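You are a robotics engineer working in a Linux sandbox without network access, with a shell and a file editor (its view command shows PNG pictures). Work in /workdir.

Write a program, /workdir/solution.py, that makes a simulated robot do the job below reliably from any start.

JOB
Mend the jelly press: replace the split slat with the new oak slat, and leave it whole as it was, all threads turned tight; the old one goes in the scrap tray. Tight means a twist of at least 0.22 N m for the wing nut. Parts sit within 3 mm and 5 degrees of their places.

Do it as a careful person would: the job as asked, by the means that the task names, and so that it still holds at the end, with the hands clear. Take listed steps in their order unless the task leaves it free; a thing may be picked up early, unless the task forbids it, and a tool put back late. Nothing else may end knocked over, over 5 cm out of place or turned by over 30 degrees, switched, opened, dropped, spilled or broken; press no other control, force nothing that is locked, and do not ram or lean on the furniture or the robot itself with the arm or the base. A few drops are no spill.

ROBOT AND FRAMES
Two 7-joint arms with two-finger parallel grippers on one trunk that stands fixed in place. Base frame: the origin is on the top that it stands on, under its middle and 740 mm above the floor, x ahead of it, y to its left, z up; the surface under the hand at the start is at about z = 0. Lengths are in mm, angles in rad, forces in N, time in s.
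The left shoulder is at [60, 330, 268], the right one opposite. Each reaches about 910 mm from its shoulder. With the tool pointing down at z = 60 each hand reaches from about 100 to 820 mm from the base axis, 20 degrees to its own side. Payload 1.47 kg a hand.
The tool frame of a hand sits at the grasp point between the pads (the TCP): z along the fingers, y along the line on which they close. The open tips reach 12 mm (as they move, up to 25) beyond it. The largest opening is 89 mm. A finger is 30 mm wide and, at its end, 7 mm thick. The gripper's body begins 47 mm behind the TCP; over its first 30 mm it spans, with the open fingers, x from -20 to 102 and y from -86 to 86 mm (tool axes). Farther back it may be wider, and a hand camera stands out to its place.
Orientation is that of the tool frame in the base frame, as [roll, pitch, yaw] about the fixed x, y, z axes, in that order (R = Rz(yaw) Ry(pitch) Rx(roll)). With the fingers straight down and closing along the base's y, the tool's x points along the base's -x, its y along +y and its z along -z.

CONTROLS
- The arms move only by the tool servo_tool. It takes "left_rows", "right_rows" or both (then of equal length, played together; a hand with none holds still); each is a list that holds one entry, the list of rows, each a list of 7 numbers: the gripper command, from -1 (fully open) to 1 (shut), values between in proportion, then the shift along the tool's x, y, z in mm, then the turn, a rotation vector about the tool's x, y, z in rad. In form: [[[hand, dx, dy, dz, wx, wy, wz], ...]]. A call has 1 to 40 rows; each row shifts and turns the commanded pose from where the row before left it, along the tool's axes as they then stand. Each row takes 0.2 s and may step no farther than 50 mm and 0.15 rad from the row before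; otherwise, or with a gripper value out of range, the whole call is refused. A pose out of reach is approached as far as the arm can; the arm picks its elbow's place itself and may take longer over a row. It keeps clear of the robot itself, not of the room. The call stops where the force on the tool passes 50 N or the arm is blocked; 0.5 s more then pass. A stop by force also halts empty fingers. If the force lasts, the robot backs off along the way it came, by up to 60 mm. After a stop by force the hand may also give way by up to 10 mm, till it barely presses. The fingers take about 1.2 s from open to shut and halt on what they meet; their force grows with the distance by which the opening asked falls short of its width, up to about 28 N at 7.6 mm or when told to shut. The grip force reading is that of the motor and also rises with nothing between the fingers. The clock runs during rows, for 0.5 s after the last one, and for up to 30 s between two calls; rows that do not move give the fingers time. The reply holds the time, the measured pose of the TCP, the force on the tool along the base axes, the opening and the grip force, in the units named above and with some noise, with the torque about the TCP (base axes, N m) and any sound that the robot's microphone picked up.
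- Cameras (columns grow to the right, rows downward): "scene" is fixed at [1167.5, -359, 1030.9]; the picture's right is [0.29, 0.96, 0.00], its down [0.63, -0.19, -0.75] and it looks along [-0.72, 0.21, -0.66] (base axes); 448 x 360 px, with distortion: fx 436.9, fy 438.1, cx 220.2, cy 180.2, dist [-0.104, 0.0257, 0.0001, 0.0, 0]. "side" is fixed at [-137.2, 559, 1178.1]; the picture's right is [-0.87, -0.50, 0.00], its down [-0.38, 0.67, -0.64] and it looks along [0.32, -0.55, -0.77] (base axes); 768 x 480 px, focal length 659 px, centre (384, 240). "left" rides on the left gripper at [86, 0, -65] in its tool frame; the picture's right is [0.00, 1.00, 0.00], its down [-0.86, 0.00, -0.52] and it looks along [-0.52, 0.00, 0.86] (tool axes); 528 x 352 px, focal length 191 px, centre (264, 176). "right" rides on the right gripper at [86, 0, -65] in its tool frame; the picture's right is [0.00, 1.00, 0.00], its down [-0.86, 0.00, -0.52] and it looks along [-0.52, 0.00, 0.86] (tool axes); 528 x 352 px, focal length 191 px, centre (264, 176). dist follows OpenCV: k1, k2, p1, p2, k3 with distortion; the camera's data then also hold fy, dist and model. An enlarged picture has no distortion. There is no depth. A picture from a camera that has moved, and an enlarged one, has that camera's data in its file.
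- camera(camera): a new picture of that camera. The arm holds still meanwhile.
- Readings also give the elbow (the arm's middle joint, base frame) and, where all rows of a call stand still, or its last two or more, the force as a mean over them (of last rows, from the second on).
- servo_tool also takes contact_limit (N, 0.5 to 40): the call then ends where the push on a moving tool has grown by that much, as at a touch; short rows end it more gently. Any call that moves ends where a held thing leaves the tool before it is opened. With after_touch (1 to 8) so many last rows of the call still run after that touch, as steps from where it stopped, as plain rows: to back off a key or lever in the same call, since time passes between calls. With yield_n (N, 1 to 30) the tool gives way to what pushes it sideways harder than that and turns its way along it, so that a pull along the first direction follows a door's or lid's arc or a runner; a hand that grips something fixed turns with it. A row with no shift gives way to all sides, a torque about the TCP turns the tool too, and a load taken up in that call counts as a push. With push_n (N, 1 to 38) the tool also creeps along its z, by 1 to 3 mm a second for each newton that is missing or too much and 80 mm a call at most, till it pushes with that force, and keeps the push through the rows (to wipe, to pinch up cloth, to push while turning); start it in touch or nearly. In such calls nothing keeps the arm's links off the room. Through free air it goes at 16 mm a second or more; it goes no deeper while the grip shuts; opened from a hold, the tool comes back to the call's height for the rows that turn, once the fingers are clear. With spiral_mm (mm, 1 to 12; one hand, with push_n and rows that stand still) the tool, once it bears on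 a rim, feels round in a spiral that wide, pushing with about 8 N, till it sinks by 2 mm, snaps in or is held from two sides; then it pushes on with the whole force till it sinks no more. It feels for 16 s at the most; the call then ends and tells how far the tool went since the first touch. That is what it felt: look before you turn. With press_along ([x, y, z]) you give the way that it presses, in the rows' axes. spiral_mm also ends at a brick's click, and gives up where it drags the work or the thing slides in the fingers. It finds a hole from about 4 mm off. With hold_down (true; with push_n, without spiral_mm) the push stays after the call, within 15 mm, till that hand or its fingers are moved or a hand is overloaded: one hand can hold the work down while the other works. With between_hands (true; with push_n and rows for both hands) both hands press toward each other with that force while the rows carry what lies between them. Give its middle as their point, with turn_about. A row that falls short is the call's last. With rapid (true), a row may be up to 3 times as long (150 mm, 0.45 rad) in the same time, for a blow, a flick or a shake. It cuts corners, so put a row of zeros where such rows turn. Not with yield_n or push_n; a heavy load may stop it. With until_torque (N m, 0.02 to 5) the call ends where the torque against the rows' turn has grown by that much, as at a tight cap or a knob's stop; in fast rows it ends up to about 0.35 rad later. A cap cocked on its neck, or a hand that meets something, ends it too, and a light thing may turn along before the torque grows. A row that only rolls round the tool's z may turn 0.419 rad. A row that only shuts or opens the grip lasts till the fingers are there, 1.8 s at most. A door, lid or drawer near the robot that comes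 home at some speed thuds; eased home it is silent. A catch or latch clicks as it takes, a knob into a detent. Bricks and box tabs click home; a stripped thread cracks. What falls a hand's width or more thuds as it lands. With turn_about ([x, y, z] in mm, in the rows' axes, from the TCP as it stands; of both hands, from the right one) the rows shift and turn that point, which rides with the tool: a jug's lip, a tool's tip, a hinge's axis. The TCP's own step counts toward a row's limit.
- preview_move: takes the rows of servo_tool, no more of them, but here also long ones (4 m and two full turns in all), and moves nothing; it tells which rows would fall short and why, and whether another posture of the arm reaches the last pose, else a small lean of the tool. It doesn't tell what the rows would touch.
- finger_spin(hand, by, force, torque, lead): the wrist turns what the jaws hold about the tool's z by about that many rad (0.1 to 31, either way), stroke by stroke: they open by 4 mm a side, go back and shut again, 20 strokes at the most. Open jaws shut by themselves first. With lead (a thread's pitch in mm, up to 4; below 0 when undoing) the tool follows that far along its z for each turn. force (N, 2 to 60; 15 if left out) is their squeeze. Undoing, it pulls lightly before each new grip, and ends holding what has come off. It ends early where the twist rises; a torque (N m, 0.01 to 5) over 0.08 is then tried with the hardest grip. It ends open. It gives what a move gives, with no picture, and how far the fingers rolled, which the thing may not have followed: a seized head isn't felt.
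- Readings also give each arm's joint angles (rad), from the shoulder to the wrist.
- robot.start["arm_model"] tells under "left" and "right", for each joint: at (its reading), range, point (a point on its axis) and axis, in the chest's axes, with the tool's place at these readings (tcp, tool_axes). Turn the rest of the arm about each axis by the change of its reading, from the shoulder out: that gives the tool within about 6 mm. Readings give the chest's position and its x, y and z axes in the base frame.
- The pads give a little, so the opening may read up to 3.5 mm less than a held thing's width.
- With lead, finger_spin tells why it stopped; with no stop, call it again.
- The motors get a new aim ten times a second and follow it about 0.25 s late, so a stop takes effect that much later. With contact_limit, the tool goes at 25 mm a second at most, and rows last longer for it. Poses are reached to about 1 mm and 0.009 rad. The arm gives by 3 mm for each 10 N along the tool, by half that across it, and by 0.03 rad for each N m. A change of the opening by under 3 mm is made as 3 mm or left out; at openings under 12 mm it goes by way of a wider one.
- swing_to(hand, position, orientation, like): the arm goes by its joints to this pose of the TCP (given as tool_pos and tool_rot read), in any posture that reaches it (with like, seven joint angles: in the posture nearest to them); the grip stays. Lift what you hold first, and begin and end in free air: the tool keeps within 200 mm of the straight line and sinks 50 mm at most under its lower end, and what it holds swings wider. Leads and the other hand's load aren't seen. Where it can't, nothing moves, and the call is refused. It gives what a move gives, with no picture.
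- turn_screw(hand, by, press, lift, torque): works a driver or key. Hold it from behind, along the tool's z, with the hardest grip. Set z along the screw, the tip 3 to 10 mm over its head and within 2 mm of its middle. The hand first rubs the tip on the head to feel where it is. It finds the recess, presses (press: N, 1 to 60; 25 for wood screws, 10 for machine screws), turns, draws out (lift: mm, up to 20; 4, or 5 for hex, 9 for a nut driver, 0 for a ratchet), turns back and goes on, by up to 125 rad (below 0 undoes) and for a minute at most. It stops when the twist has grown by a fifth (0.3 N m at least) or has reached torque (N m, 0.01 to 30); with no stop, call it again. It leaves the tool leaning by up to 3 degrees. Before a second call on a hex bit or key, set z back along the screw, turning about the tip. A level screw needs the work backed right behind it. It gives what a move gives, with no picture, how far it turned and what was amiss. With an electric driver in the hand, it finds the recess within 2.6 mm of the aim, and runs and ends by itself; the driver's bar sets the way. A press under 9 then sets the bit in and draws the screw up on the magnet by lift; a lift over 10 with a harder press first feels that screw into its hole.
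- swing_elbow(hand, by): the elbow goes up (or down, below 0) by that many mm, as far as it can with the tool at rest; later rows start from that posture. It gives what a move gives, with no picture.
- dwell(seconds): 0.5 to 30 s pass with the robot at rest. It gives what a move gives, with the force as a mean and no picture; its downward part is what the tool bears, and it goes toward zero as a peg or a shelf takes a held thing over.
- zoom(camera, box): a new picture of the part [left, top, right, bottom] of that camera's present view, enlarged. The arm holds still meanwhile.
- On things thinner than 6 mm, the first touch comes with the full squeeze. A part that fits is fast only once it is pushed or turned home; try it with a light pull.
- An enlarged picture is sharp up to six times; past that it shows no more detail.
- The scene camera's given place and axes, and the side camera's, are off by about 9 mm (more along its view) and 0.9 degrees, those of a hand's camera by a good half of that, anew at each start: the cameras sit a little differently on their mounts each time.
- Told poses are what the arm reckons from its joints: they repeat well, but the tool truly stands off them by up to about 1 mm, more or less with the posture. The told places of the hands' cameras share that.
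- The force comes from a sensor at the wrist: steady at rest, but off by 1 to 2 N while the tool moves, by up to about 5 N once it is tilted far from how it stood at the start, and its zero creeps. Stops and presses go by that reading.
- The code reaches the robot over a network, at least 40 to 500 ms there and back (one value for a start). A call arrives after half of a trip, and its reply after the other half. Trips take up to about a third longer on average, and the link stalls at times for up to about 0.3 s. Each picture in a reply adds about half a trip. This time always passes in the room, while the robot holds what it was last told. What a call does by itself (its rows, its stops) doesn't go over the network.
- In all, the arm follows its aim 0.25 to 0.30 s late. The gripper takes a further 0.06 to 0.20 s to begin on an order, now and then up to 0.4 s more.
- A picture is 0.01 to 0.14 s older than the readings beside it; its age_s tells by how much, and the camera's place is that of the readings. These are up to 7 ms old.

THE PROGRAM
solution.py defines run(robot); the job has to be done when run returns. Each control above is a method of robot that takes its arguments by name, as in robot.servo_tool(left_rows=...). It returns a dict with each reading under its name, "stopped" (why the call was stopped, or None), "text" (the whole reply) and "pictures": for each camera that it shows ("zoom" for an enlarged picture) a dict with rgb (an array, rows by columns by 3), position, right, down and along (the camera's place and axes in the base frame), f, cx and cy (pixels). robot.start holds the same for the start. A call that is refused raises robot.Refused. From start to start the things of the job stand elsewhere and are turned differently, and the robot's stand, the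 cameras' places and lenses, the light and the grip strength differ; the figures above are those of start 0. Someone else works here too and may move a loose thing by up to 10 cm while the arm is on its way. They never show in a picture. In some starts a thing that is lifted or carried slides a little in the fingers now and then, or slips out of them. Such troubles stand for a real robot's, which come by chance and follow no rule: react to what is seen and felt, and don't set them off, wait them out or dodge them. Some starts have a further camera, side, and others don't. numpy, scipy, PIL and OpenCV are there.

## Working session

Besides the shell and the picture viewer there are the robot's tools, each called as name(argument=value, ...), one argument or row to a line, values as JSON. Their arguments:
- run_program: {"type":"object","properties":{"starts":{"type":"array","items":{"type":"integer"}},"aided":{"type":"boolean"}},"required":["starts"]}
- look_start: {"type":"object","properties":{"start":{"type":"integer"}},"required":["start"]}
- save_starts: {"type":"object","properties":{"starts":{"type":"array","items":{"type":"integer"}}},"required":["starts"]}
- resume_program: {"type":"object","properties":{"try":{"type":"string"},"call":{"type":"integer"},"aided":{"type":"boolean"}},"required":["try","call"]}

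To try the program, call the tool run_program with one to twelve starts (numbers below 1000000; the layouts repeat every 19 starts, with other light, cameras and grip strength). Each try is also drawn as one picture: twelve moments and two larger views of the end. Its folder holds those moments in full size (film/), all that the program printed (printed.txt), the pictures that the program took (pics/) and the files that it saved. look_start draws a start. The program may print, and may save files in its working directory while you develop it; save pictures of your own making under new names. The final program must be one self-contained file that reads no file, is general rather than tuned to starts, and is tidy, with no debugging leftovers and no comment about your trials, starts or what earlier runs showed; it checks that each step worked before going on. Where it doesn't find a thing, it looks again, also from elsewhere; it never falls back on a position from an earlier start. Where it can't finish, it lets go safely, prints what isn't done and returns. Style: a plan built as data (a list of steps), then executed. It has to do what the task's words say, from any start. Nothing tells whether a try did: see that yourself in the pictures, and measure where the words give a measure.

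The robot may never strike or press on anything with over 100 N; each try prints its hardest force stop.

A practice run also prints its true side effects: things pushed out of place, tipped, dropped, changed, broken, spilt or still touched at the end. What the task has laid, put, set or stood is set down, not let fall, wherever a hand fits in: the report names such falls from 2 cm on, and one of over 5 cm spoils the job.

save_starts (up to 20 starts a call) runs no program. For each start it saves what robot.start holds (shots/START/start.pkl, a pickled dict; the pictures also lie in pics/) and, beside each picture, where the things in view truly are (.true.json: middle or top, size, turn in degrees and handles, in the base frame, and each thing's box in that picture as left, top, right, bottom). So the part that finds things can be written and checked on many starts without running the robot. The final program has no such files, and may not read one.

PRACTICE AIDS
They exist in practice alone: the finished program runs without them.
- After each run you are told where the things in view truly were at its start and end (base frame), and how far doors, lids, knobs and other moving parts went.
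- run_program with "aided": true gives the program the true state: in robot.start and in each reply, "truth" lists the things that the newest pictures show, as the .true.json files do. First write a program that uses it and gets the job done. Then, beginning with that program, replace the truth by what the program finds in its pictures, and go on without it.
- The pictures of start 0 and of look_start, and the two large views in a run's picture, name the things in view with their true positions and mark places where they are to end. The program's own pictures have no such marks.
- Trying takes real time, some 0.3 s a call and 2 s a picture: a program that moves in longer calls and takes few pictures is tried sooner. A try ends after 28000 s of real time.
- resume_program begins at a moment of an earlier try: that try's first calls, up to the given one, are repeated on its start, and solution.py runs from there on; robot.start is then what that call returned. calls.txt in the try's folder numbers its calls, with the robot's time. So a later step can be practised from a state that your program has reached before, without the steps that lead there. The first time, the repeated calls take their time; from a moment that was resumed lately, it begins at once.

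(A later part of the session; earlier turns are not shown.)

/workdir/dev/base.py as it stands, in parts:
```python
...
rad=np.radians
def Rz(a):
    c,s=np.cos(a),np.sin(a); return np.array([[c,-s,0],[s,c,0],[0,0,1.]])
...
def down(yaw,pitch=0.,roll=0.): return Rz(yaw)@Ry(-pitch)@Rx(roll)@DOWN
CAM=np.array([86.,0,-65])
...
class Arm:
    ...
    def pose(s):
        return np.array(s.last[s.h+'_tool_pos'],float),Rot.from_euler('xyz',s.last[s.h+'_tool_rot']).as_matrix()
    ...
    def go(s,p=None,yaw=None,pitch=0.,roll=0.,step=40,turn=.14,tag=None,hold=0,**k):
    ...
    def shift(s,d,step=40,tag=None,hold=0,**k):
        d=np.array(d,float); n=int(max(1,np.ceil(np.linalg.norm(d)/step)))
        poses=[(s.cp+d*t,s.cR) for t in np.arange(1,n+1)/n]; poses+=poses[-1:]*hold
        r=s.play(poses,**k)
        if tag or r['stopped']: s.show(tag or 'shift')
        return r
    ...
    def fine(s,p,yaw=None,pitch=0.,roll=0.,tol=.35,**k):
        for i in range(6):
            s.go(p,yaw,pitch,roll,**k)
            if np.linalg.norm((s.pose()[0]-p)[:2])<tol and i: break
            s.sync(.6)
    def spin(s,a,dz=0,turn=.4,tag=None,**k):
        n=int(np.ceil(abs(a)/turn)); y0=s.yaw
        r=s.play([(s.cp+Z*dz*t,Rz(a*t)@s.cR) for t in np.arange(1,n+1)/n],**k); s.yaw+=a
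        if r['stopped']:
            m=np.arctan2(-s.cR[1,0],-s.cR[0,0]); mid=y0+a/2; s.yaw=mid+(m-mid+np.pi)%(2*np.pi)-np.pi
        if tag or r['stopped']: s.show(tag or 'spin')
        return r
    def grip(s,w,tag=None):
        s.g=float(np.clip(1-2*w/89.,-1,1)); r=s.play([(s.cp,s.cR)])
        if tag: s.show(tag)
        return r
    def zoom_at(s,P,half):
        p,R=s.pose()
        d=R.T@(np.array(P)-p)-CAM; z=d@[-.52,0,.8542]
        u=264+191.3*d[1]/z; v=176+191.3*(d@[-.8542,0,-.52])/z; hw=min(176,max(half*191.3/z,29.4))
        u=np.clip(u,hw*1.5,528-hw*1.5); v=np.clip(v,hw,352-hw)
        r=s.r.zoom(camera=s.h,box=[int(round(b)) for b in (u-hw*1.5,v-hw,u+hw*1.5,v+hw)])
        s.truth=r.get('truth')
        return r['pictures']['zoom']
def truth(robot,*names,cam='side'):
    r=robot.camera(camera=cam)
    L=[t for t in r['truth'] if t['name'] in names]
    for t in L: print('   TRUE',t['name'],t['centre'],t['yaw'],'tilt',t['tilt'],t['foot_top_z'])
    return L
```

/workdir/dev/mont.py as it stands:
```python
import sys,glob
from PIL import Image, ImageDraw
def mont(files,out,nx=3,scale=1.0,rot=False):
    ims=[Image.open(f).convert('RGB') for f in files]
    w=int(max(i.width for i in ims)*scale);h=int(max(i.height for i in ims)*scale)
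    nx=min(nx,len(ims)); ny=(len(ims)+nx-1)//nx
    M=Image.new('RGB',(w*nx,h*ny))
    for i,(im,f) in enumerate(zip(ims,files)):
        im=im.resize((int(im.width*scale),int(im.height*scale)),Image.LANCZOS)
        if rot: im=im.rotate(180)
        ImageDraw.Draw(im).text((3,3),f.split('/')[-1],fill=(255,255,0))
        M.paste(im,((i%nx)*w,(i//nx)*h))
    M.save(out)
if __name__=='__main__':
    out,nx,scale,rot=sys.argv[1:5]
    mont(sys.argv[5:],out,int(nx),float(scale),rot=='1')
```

```bash
cd /workdir; d=$(ls -d runs/* | tail -1); echo $d; tail -1 $d/calls.txt; head -22 $d/printed.txt | grep -v '68.0\]'; python3 dev/mont.py pics/a.png 4 .65 0 $(ls $d/pics/*_zoom.png | tail -12)
```

```text
runs/010_start0
465 729.8 s zoom
pitched [ 345.6 -217.6  165.9] yaw -90.1 F [0.4, 0.6, -0.3] T [0.02, 0.01, 0.07] w 7.9 28.4 J7 -2.34  
low [ 346.1 -217.3   66.2] yaw -89.5 F [0.5, 0.8, -0.2] T [0.0, 0.02, 0.08] w 7.9 27.7 J7 -2.597  
set [ 345.5 -217.5   56. ] yaw -89.6 F [0.1, 0.6, 0.2] T [0.04, -0.01, 0.02] w 7.9 28.0 J7 -2.609 stopped in row 16 (right hand): the force on the tool changed by as much as 
new [ 252.6 -266.4  101.6] yaw -89.0 F [0.0, 0.6, -0.2] T [-0.08, 0.0, 0.01] w 7.9 28.0 J7 -1.215  
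lift [ 252.7 -266.4  122.3] yaw -89.0 F [-0.1, 0.8, -0.4] T [-0.12, -0.02, 0.0] w 7.9 28.3 J7 -1.215  
   TRUE oak slat [253.0, -268.0, 273.0] -89.0 tilt 0 [232.0, 313.0]
insert [253.9  72.1 137.7] yaw -115.6 F [0.3, 0.7, 0.2] T [-0.07, 0.02, 0.0] w 7.9 28.1 J7 0.045 stopped in row 3 (right hand): the force on the tool changed by as much as  
   TRUE oak slat [251.0, 72.0, 88.0] -116.0 tilt 6 [47.0, 128.0]
```

View /workdir/pics/a.png

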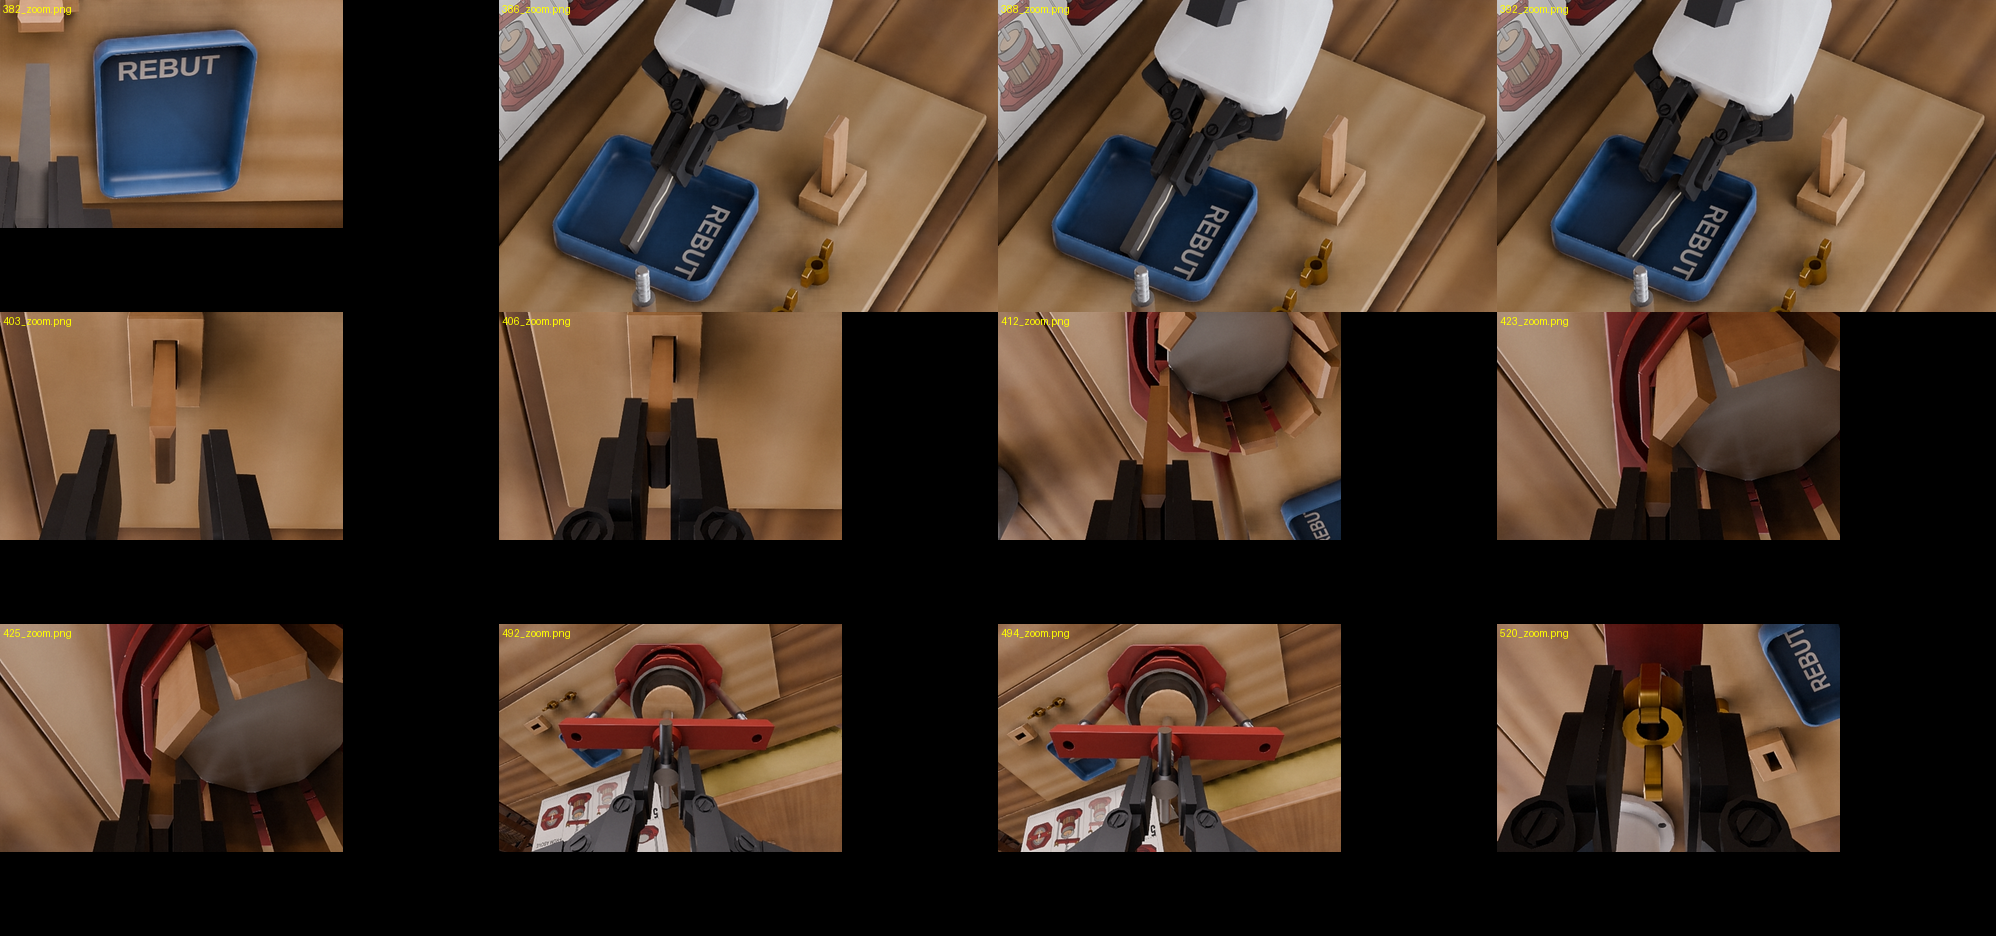

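```bash
cd /workdir; cat > dev/ex10.py <<'E'
C=np.array([295.1,52.4,0]); YAW=rad(-115.2); U=Rz(YAW)@[1,0,0]; V=Rz(YAW)@[0,1,0]
def run(robot):
    a=Arm(robot,'right'); N=C+U*87
    z=a.cp[2]
    a.shift(-Z*1,hold=2,tag='press')
    for k in range(20):
        r=a.spin(-np.pi,-.625,turn=.4 if k<11 else .1,until_torque=.1,tag='turn%d'%k); z-=.625
        if r['stopped']: break
        if k<3: a.shift(Z*3,step=1,hold=2,tag='pull'); a.shift(-Z*3)
        a.grip(46); a.spin(np.pi); a.fine(N+Z*max(z,219),YAW); a.grip(0)
    a.shift([0,0,0],hold=3,tag='hold'); truth(robot,'wing nut'); a.zoom_at(N+Z*200,30)
    for i in range(22):
        a.spin(-.03); r=a.shift([0,0,0],hold=2,tag='t')
        if r['right_ft_torque'][2]>0.6: break
        if i%7==6: a.zoom_at(N+Z*200,30)
    truth(robot,'wing nut'); a.zoom_at(N+Z*200,30); a.grip(46,'open'); a.zoom_at(N+Z*200,30)
    a.shift(Z*60)
E
cat dev/base.py dev/ex10.py > solution.py
```

```text
(no output)
```

resume_program(
  try="010_start0",
  call=465,
  aided=true,
)

```text
start 0: the program ran to its end; ended at 947 s after 139 calls; force stops 0; side effects: none; picture: runs/011_start0/film.png
truly, at the start (base frame, mm): jelly press base middle [295.0, 53.0, 109.0], turned -115.0 degrees; oak slat middle [253.0, -267.0, 52.0], turned -89.0 degrees; oak slat middle [249.0, 44.0, 68.0], turned -79.0 degrees; oak slat middle [289.0, 7.0, 68.0], turned -7.0 degrees; oak slat middle [317.0, 12.0, 68.0], turned 29.0 degrees; oak slat middle [336.0, 33.0, 68.0], turned 65.0 degrees; oak slat middle [340.0, 61.0, 68.0], turned 101.0 degrees; oak slat middle [326.0, 86.0, 68.0], turned 137.0 degrees; oak slat middle [301.0, 98.0, 68.0], turned 173.0 degrees; oak slat middle [273.0, 93.0, 68.0], turned -151.0 degrees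; cage hoop middle [295.0, 53.0, 104.0], turned -115.0 degrees; filling collar middle [295.0, 53.0, 123.0], turned -115.0 degrees; press yoke middle [295.0, 53.0, 183.0], turned -115.0 degrees; wing nut middle [332.0, 131.0, 202.0], turned -115.0 degrees; wing nut middle [257.0, -26.0, 202.0], turned -115.0 degrees; split slat middle [253.0, 72.0, 68.0], turned -115.0 degrees
truly, at the end (base frame, mm): jelly press base middle [295.0, 52.0, 109.0], turned -116.0 degrees; oak slat middle [253.0, 72.0, 68.0], turned -116.0 degrees; oak slat middle [250.0, 44.0, 68.0], turned -80.0 degrees; oak slat middle [263.0, 19.0, 68.0], turned -44.0 degrees; oak slat middle [289.0, 6.0, 68.0], turned -8.0 degrees; oak slat middle [317.0, 11.0, 68.0], turned 28.0 degrees; oak slat middle [336.0, 32.0, 68.0], turned 64.0 degrees; oak slat middle [340.0, 60.0, 68.0], turned 100.0 degrees; oak slat middle [327.0, 85.0, 68.0], turned 136.0 degrees; oak slat middle [301.0, 98.0, 68.0], turned 172.0 degrees; oak slat middle [273.0, 92.0, 68.0], turned -152.0 degrees; cage hoop middle [294.0, 52.0, 104.0], turned -116.0 degrees; filling collar middle [294.0, 52.0, 123.0], turned -116.0 degrees; press yoke middle [296.0, 53.0, 183.0], turned -116.0 degrees; wing nut middle [229.0, -201.0, 23.0], turned 89.0 degrees; wing nut middle [257.0, -26.0, 202.0], turned -158.0 degrees
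.0, -201.0, 23.0] 89.0 tilt 0 [12.0, 34.0]
   TRUE wing nut [258.0, -27.0, 202.0] -123.0 tilt 0 [191.0, 213.0]
t [258.  -26.2 219. ] yaw -143.7 F [-0.6, 0.7, -0.4] T [-0.09, -0.07, 0.05] w 16.1 27.8 J7 -0.138  
t [257.9 -26.2 219. ] yaw -145.4 F [0.5, 1.8, -0.5] T [-0.11, 0.11, 0.04] w 16.1 27.5 J7 -0.112  
t [258.  -26.2 219. ] yaw -147.1 F [-1.1, 0.0, 0.3] T [-0.15, -0.12, 0.1] w 16.1 28.2 J7 -0.087  
t [257.9 -26.2 219. ] yaw -148.8 F [-0.5, 0.6, -0.1] T [-0.14, -0.06, 0.09] w 16.1 27.8 J7 -0.059  
t [257.9 -26.2 219. ] yaw -150.4 F [-0.4, 1.1, -0.3] T [-0.13, -0.01, 0.09] w 16.1 27.3 J7 -0.037  
t [257.9 -26.2 219. ] yaw -152.3 F [-0.4, 0.9, -0.6] T [-0.14, -0.03, 0.1] w 16.1 27.9 J7 -0.009  
t [257.9 -26.2 219. ] yaw -153.7 F [-0.4, 0.4, 0.1] T [-0.23, -0.07, 0.17] w 16.1 28.4 J7 0.014  
t [257.9 -26.2 219. ] yaw -155.6 F [-0.2, 0.8, -0.4] T [-0.14, -0.02, 0.14] w 16.1 27.9 J7 0.042  
t [257.9 -26.2 219. ] yaw -157.3 F [-0.4, 0.7, -0.5] T [-0.12, -0.11, 0.18] w 16.1 27.4 J7 0.068  
t [257.9 -26.2 219.1] yaw -159.0 F [-0.5, -0.1, -0.3] T [-0.08, -0.06, 0.14] w 16.5 27.4 J7 0.093  
t [257.8 -26.1 219.1] yaw -160.7 F [-0.5, 0.9, 0.0] T [-0.25, -0.06, 0.28] w 16.5 28.3 J7 0.12  
t [257.8 -26.1 219.1] yaw -162.4 F [0.5, 1.9, -0.6] T [-0.23, 0.1, 0.35] w 16.5 27.8 J7 0.136  
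t [257.8 -26.1 219.1] yaw -163.9 F [0.8, 2.2, -0.8] T [-0.29, 0.17, 0.35] w 16.5 28.4 J7 0.161  
t [257.7 -26.3 219.4] yaw -165.4 F [0.6, 1.9, -0.3] T [-0.37, 0.14, 0.38] w 16.5 28.0 J7 0.182  
t [257.7 -26.2 219.4] yaw -167.1 F [-1.2, 0.0, 1.6] T [-0.34, 0.06, 0.44] w 16.5 27.9 J7 0.209  
t [257.7 -26.2 219.5] yaw -168.7 F [-1.1, 0.2, 1.2] T [-0.33, 0.09, 0.48] w 16.5 28.1 J7 0.234  
t [257.7 -26.1 219.5] yaw -170.6 F [-1.4, -1.0, 1.3] T [-0.2, -0.03, 0.46] w 16.5 27.7 J7 0.262  
t [257.6 -26.1 219.6] yaw -172.2 F [1.0, 1.3, -0.9] T [0.08, -0.11, 0.45] w 16.5 28.1 J7 0.288  
t [257.6 -26.  219.6] yaw -173.8 F [1.7, 2.3, -0.7] T [-0.05, 0.07, 0.5] w 16.7 28.2 J7 0.312  
t [257.6 -26.  219.6] yaw -175.6 F [-0.7, -0.4, 0.2] T [0.08, -0.23, 0.54] w 16.7 28.2 J7 0.34  
t [257.5 -26.  219.6] yaw -177.1 F [-0.3, -0.1, 0.1] T [0.05, -0.2, 0.54] w 16.7 28.2 J7 0.363  
t [257.5 -25.9 219.6] yaw -178.8 F [-2.0, -1.0, 1.5] T [-0.21, -0.06, 0.67] w 16.7 28.1 J7 0.389  
   TRUE wing nut [229.0, -201.0, 23.0] 89.0 tilt 0 [12.0, 34.0]
   TRUE wing nut [257.0, -26.0, 202.0] -158.0 tilt 0 [191.0, 213.0]
open [257.6 -26.1 219.6] yaw -180.0 F [-0.1, 1.3, -0.6] T [-0.16, 0.02, -0.01] w 46.4 0.2 J7 0.405
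```

```bash
cd /workdir; d=$(ls -d runs/* | tail -1); echo $d; tail -1 $d/calls.txt; head -24 $d/printed.txt; python3 dev/mont.py pics/a.png 3 .8 1 $(ls $d/pics/*_zoom.png | tail -6)
```

```text
runs/011_start0
604 946.7 s servo_tool
press [257.9 -25.9 226.6] yaw -115.3 F [-0.9, -0.1, 2.1] T [-0.1, -0.01, 0.0] w 17.2 28.2 J7 -0.586  
turn0 [258.1 -26.1 226. ] yaw 64.7 F [-1.1, 0.5, 3.0] T [-0.12, 0.02, 0.03] w 17.2 28.0 J7 2.176  
pull [258.1 -26.1 226. ] yaw 64.8 F [0.5, 2.0, -6.2] T [-0.12, -0.02, -0.04] w 17.2 27.8 J7 2.176  
turn1 [258.4 -25.7 225.1] yaw 64.7 F [0.6, 3.1, -0.4] T [-0.1, -0.04, 0.04] w 17.2 27.6 J7 2.175  
pull [258.4 -25.8 225.1] yaw 64.7 F [2.6, 5.3, -5.4] T [-0.02, -0.06, 0.01] w 17.2 28.3 J7 2.176  
turn2 [258.  -25.8 224.4] yaw 64.6 F [1.8, 2.6, -0.5] T [-0.11, -0.18, 0.03] w 17.2 28.1 J7 2.176  
pull [258.1 -25.9 224.5] yaw 64.3 F [3.3, 4.5, -6.7] T [-0.05, -0.17, 0.02] w 17.2 28.1 J7 2.18  
turn3 [258.  -26.2 223.5] yaw 64.8 F [0.5, 0.7, -0.4] T [-0.16, -0.02, 0.03] w 17.2 27.7 J7 2.175  
turn4 [258.1 -26.1 223.1] yaw 65.0 F [1.9, 3.2, -0.7] T [-0.05, -0.01, 0.01] w 17.2 27.9 J7 2.173  
turn5 [257.8 -26.  222.3] yaw 65.0 F [0.6, 0.6, -0.8] T [-0.15, -0.01, 0.0] w 17.2 28.3 J7 2.168  
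turn6 [257.9 -25.9 221.8] yaw 64.8 F [0.3, 0.8, -0.4] T [-0.12, 0.0, 0.0] w 16.7 27.8 J7 2.169  
turn7 [258.  -26.1 221.7] yaw 64.6 F [-0.6, 0.0, 1.5] T [-0.04, -0.09, 0.0] w 16.1 28.0 J7 2.171  
turn8 [257.9 -26.2 221. ] yaw 64.6 F [0.2, 0.9, -0.3] T [-0.18, -0.08, 0.03] w 16.1 27.7 J7 2.169  
turn9 [257.9 -26.2 220.6] yaw 64.5 F [0.0, 0.7, -0.2] T [-0.08, 0.08, -0.03] w 16.1 27.7 J7 2.175  
turn10 [257.9 -26.3 219.8] yaw 64.7 F [-0.5, 0.8, -0.6] T [0.02, -0.05, 0.02] w 16.1 28.2 J7 2.166  
turn11 [258.1 -26.3 219. ] yaw 65.1 F [0.1, 1.5, -3.2] T [-0.14, -0.07, -0.03] w 16.1 27.3 J7 2.161  
turn12 [257.9 -26.2 219. ] yaw -142.6 F [-0.4, 1.3, -0.5] T [-0.13, 0.02, -0.15] w 16.1 27.6 J7 -0.155 stopped in row 6 (right hand): the torque grew by the amount asked; the com 
hold [258.  -26.3 219. ] yaw -142.2 F [-0.1, 1.0, -0.5] T [-0.06, 0.05, -0.04] w 16.1 28.4 J7 -0.161  
   TRUE wing nut [229.0, -201.0, 23.0] 89.0 tilt 0 [12.0, 34.0]
   TRUE wing nut [258.0, -27.0, 202.0] -123.0 tilt 0 [191.0, 213.0]
t [258.  -26.2 219. ] yaw -143.7 F [-0.6, 0.7, -0.4] T [-0.09, -0.07, 0.05] w 16.1 27.8 J7 -0.138  
t [257.9 -26.2 219. ] yaw -145.4 F [0.5, 1.8, -0.5] T [-0.11, 0.11, 0.04] w 16.1 27.5 J7 -0.112  
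t [258.  -26.2 219. ] yaw -147.1 F [-1.1, 0.0, 0.3] T [-0.15, -0.12, 0.1] w 16.1 28.2 J7 -0.087  
t [257.9 -26.2 219. ] yaw -148.8 F [-0.5, 0.6, -0.1] T [-0.14, -0.06, 0.09] w 16.1 27.8 J7 -0.059  
```

View /workdir/pics/a.png

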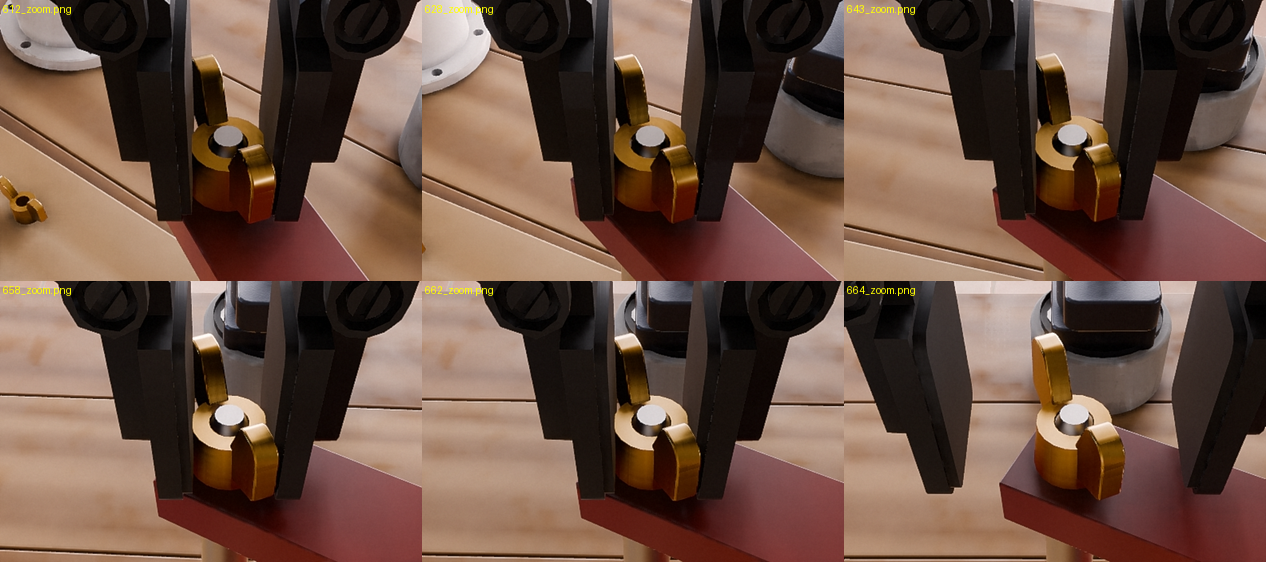

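```bash
cd /workdir; cat > dev/ex11.py <<'E'
C=np.array([295.1,52.4,0]); YAW=rad(-115.2); U=Rz(YAW)@[1,0,0]; V=Rz(YAW)@[0,1,0]
def look(a,P,yaw,half,h,back,pitch=0.,extra=()):
    R=down(yaw,pitch); f=Rz(yaw)@[1,0,0]
    cam=np.array(P)+Z*h-f*back
    a.go(cam-R@CAM,yaw,pitch); a.zoom_at(P,half)
    for Q,hh in extra: a.zoom_at(Q,hh)
def run(robot):
    l=Arm(robot,'left'); a=Arm(robot,'right')
    l.go([250,480,450],0)
    a.go([330,-50,420],0); robot.camera(camera='right')
    ex=[(C+U*87+Z*200,22),(C-U*87+Z*200,22),(C+Z*225,30)]
    for yw,back,hh in [(90,60,230),(45,100,200),(0,60,260),(-60,100,200),(-90,40,230),(-150,100,220)]:
        look(a,C+Z*150,YAW+rad(yw),100,hh,back,extra=ex)
    a.go(C+Z*380,YAW+rad(-60)); a.go(C+Z*380,YAW+rad(90))
    a.go([260,-60,330],0,.4); a.go([250,-30,230],rad(10),.7,tag='side'); a.zoom_at(C+Z*120,120); a.zoom_at(C+Z*200,40); a.zoom_at(C+Z*50,50); a.zoom_at(C+U*87+Z*200,22)
E
sed -i 's/a.go(\[260,-60,330\],0,.4); a.go(\[250,-30,230\],rad(10),.7,tag=.side.)/a.go([230,-110,380],0); a.go([220,-130,260],rad(20),.6,tag="side")/' dev/ex11.py
cat dev/base.py dev/ex11.py > solution.py
```

```text
(no output)
```

run_program(
  starts=[0],
  aided=true,
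)

```text
start 0: the program ran to its end; ended at 43 s after 41 calls; force stops 0; side effects: none; picture: runs/012_start0/film.png
truly, at the start (base frame, mm): jelly press base middle [295.0, 53.0, 109.0], turned -115.0 degrees; oak slat middle [253.0, -267.0, 52.0], turned -89.0 degrees; oak slat middle [249.0, 44.0, 68.0], turned -79.0 degrees; oak slat middle [289.0, 7.0, 68.0], turned -7.0 degrees; oak slat middle [317.0, 12.0, 68.0], turned 29.0 degrees; oak slat middle [336.0, 33.0, 68.0], turned 65.0 degrees; oak slat middle [340.0, 61.0, 68.0], turned 101.0 degrees; oak slat middle [326.0, 86.0, 68.0], turned 137.0 degrees; oak slat middle [301.0, 98.0, 68.0], turned 173.0 degrees; oak slat middle [273.0, 93.0, 68.0], turned -151.0 degrees; cage hoop middle [295.0, 53.0, 104.0], turned -115.0 degrees; filling collar middle [295.0, 53.0, 123.0], turned -115.0 degrees; press yoke middle [295.0, 53.0, 183.0], turned -115.0 degrees; wing nut middle [332.0, 131.0, 202.0], turned -115.0 degrees; wing nut middle [257.0, -26.0, 202.0], turned -115.0 degrees; split slat middle [253.0, 72.0, 68.0], turned -115.0 degrees
truly, at the end (base frame, mm): jelly press base middle [295.0, 53.0, 109.0], turned -115.0 degrees; oak slat middle [253.0, -267.0, 52.0], turned -89.0 degrees; oak slat middle [249.0, 44.0, 68.0], turned -79.0 degrees; oak slat middle [263.0, 19.0, 68.0], turned -43.0 degrees; oak slat middle [289.0, 7.0, 68.0], turned -7.0 degrees; oak slat middle [317.0, 12.0, 68.0], turned 29.0 degrees; oak slat middle [336.0, 33.0, 68.0], turned 65.0 degrees; oak slat middle [340.0, 61.0, 68.0], turned 101.0 degrees; oak slat middle [326.0, 86.0, 68.0], turned 137.0 degrees; oak slat middle [301.0, 98.0, 68.0], turned 173.0 degrees; oak slat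 middle [273.0, 93.0, 68.0], turned -151.0 degrees; cage hoop middle [295.0, 53.0, 104.0], turned -115.0 degrees; filling collar middle [295.0, 53.0, 123.0], turned -115.0 degrees; press yoke middle [295.0, 53.0, 183.0], turned -115.0 degrees; wing nut middle [332.0, 131.0, 202.0], turned -115.0 degrees; wing nut middle [257.0, -26.0, 202.0], turned -115.0 degrees
side [ 219.9 -130.   259.8] yaw 19.9 F [0.0, 0.1, 0.0] T [-0.02, 0.01, -0.01] w 88.9 0.1 J7 -2.274
```

```bash
cd /workdir; d=$(ls -d runs/* | tail -1); echo $d; tail -1 $d/calls.txt; python3 dev/mont.py pics/a.png 6 .62 0 $(ls $d/pics/*_zoom.png)
```

```text
runs/012_start0
41 42.5 s zoom
```

View /workdir/pics/a.png

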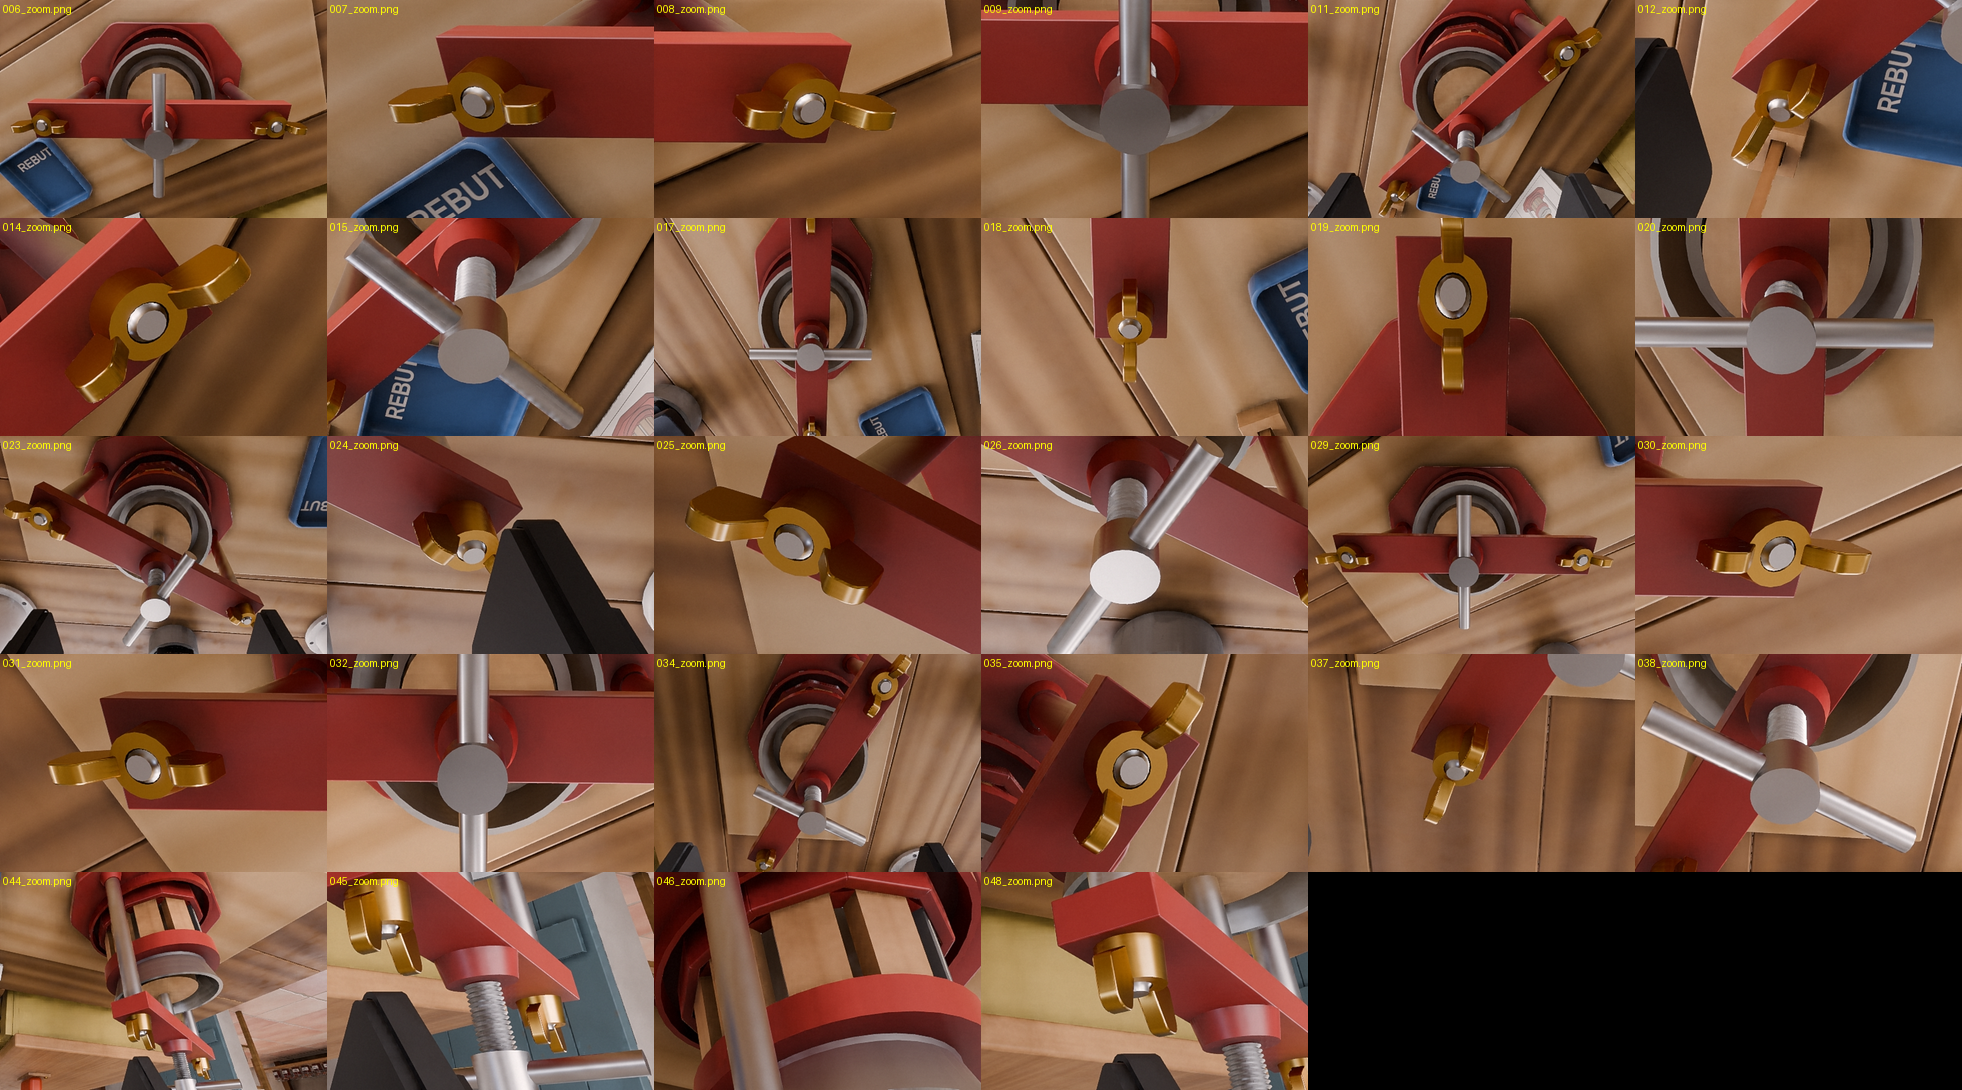

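```bash
cd /workdir; cat > dev/ex12.py <<'E'
def spare(T,C):
    L=[t for t in T if t['name']=='oak slat' and np.hypot(t['centre'][0]-C[0],t['centre'][1]-C[1])>60]
    return L[0] if L else None
def run(robot):
    l=Arm(robot,'left'); a=Arm(robot,'right')
    T=robot.start['truth']; B=[t for t in T if t['name']=='jelly press base'][0]; C=np.array(B['centre'])
    s=spare(T,C); S=np.array(s['centre'])*[1,1,0]
    print('start',C,B['yaw'],s['centre'],s['yaw'],[t.get('top') for t in T if 'tray' in t['name']])
    l.go([250,480,450],0)
    a.go(S+Z*400,rad(s['yaw'])); a.grip(30); a.go(S+Z*130)
    T=robot.camera(camera='right')['truth']; s=spare(T,C); S=np.array(s['centre'])*[1,1,0]
    print('near',s['centre'],s['yaw'],[t.get('top') for t in T if 'tray' in t['name']],[t['centre'] for t in T if 'base' in t['name']])
    a.go(S+Z*130,rad(s['yaw'])); a.go(S+Z*100,step=10,contact_limit=5); a.grip(0)
    last=None
    for k in range(5):
      for P in [S+Z*130,S+Z*200,S+Z*320,S+[60,0,320],S+[0,-60,320],S+Z*200]:
        r=a.go(P,step=20); s=spare(r['truth'],C); p,R=a.pose()
        if s is None: print('none'); continue
        d=R.T@(np.array(s['centre'])-p)
        if last is None or np.linalg.norm(d-last)>1.8 or r['stopped']:
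            print('t',r['clock'],'k',k,'z',p[2],'inhand',d,'tilt',s['tilt'],'at',s['centre'],'w',a.width,r['stopped'],[x for x in r['text'].split('\n') if 'sound' in x or 'heard' in x]); last=d
        if a.width<3: return
    a.go(S+Z*130); a.go(S+Z*100,step=2,contact_limit=4); a.grip(30); a.go(S+Z*200)
E
cat dev/base.py dev/ex12.py > solution.py
```

```text
(no output)
```

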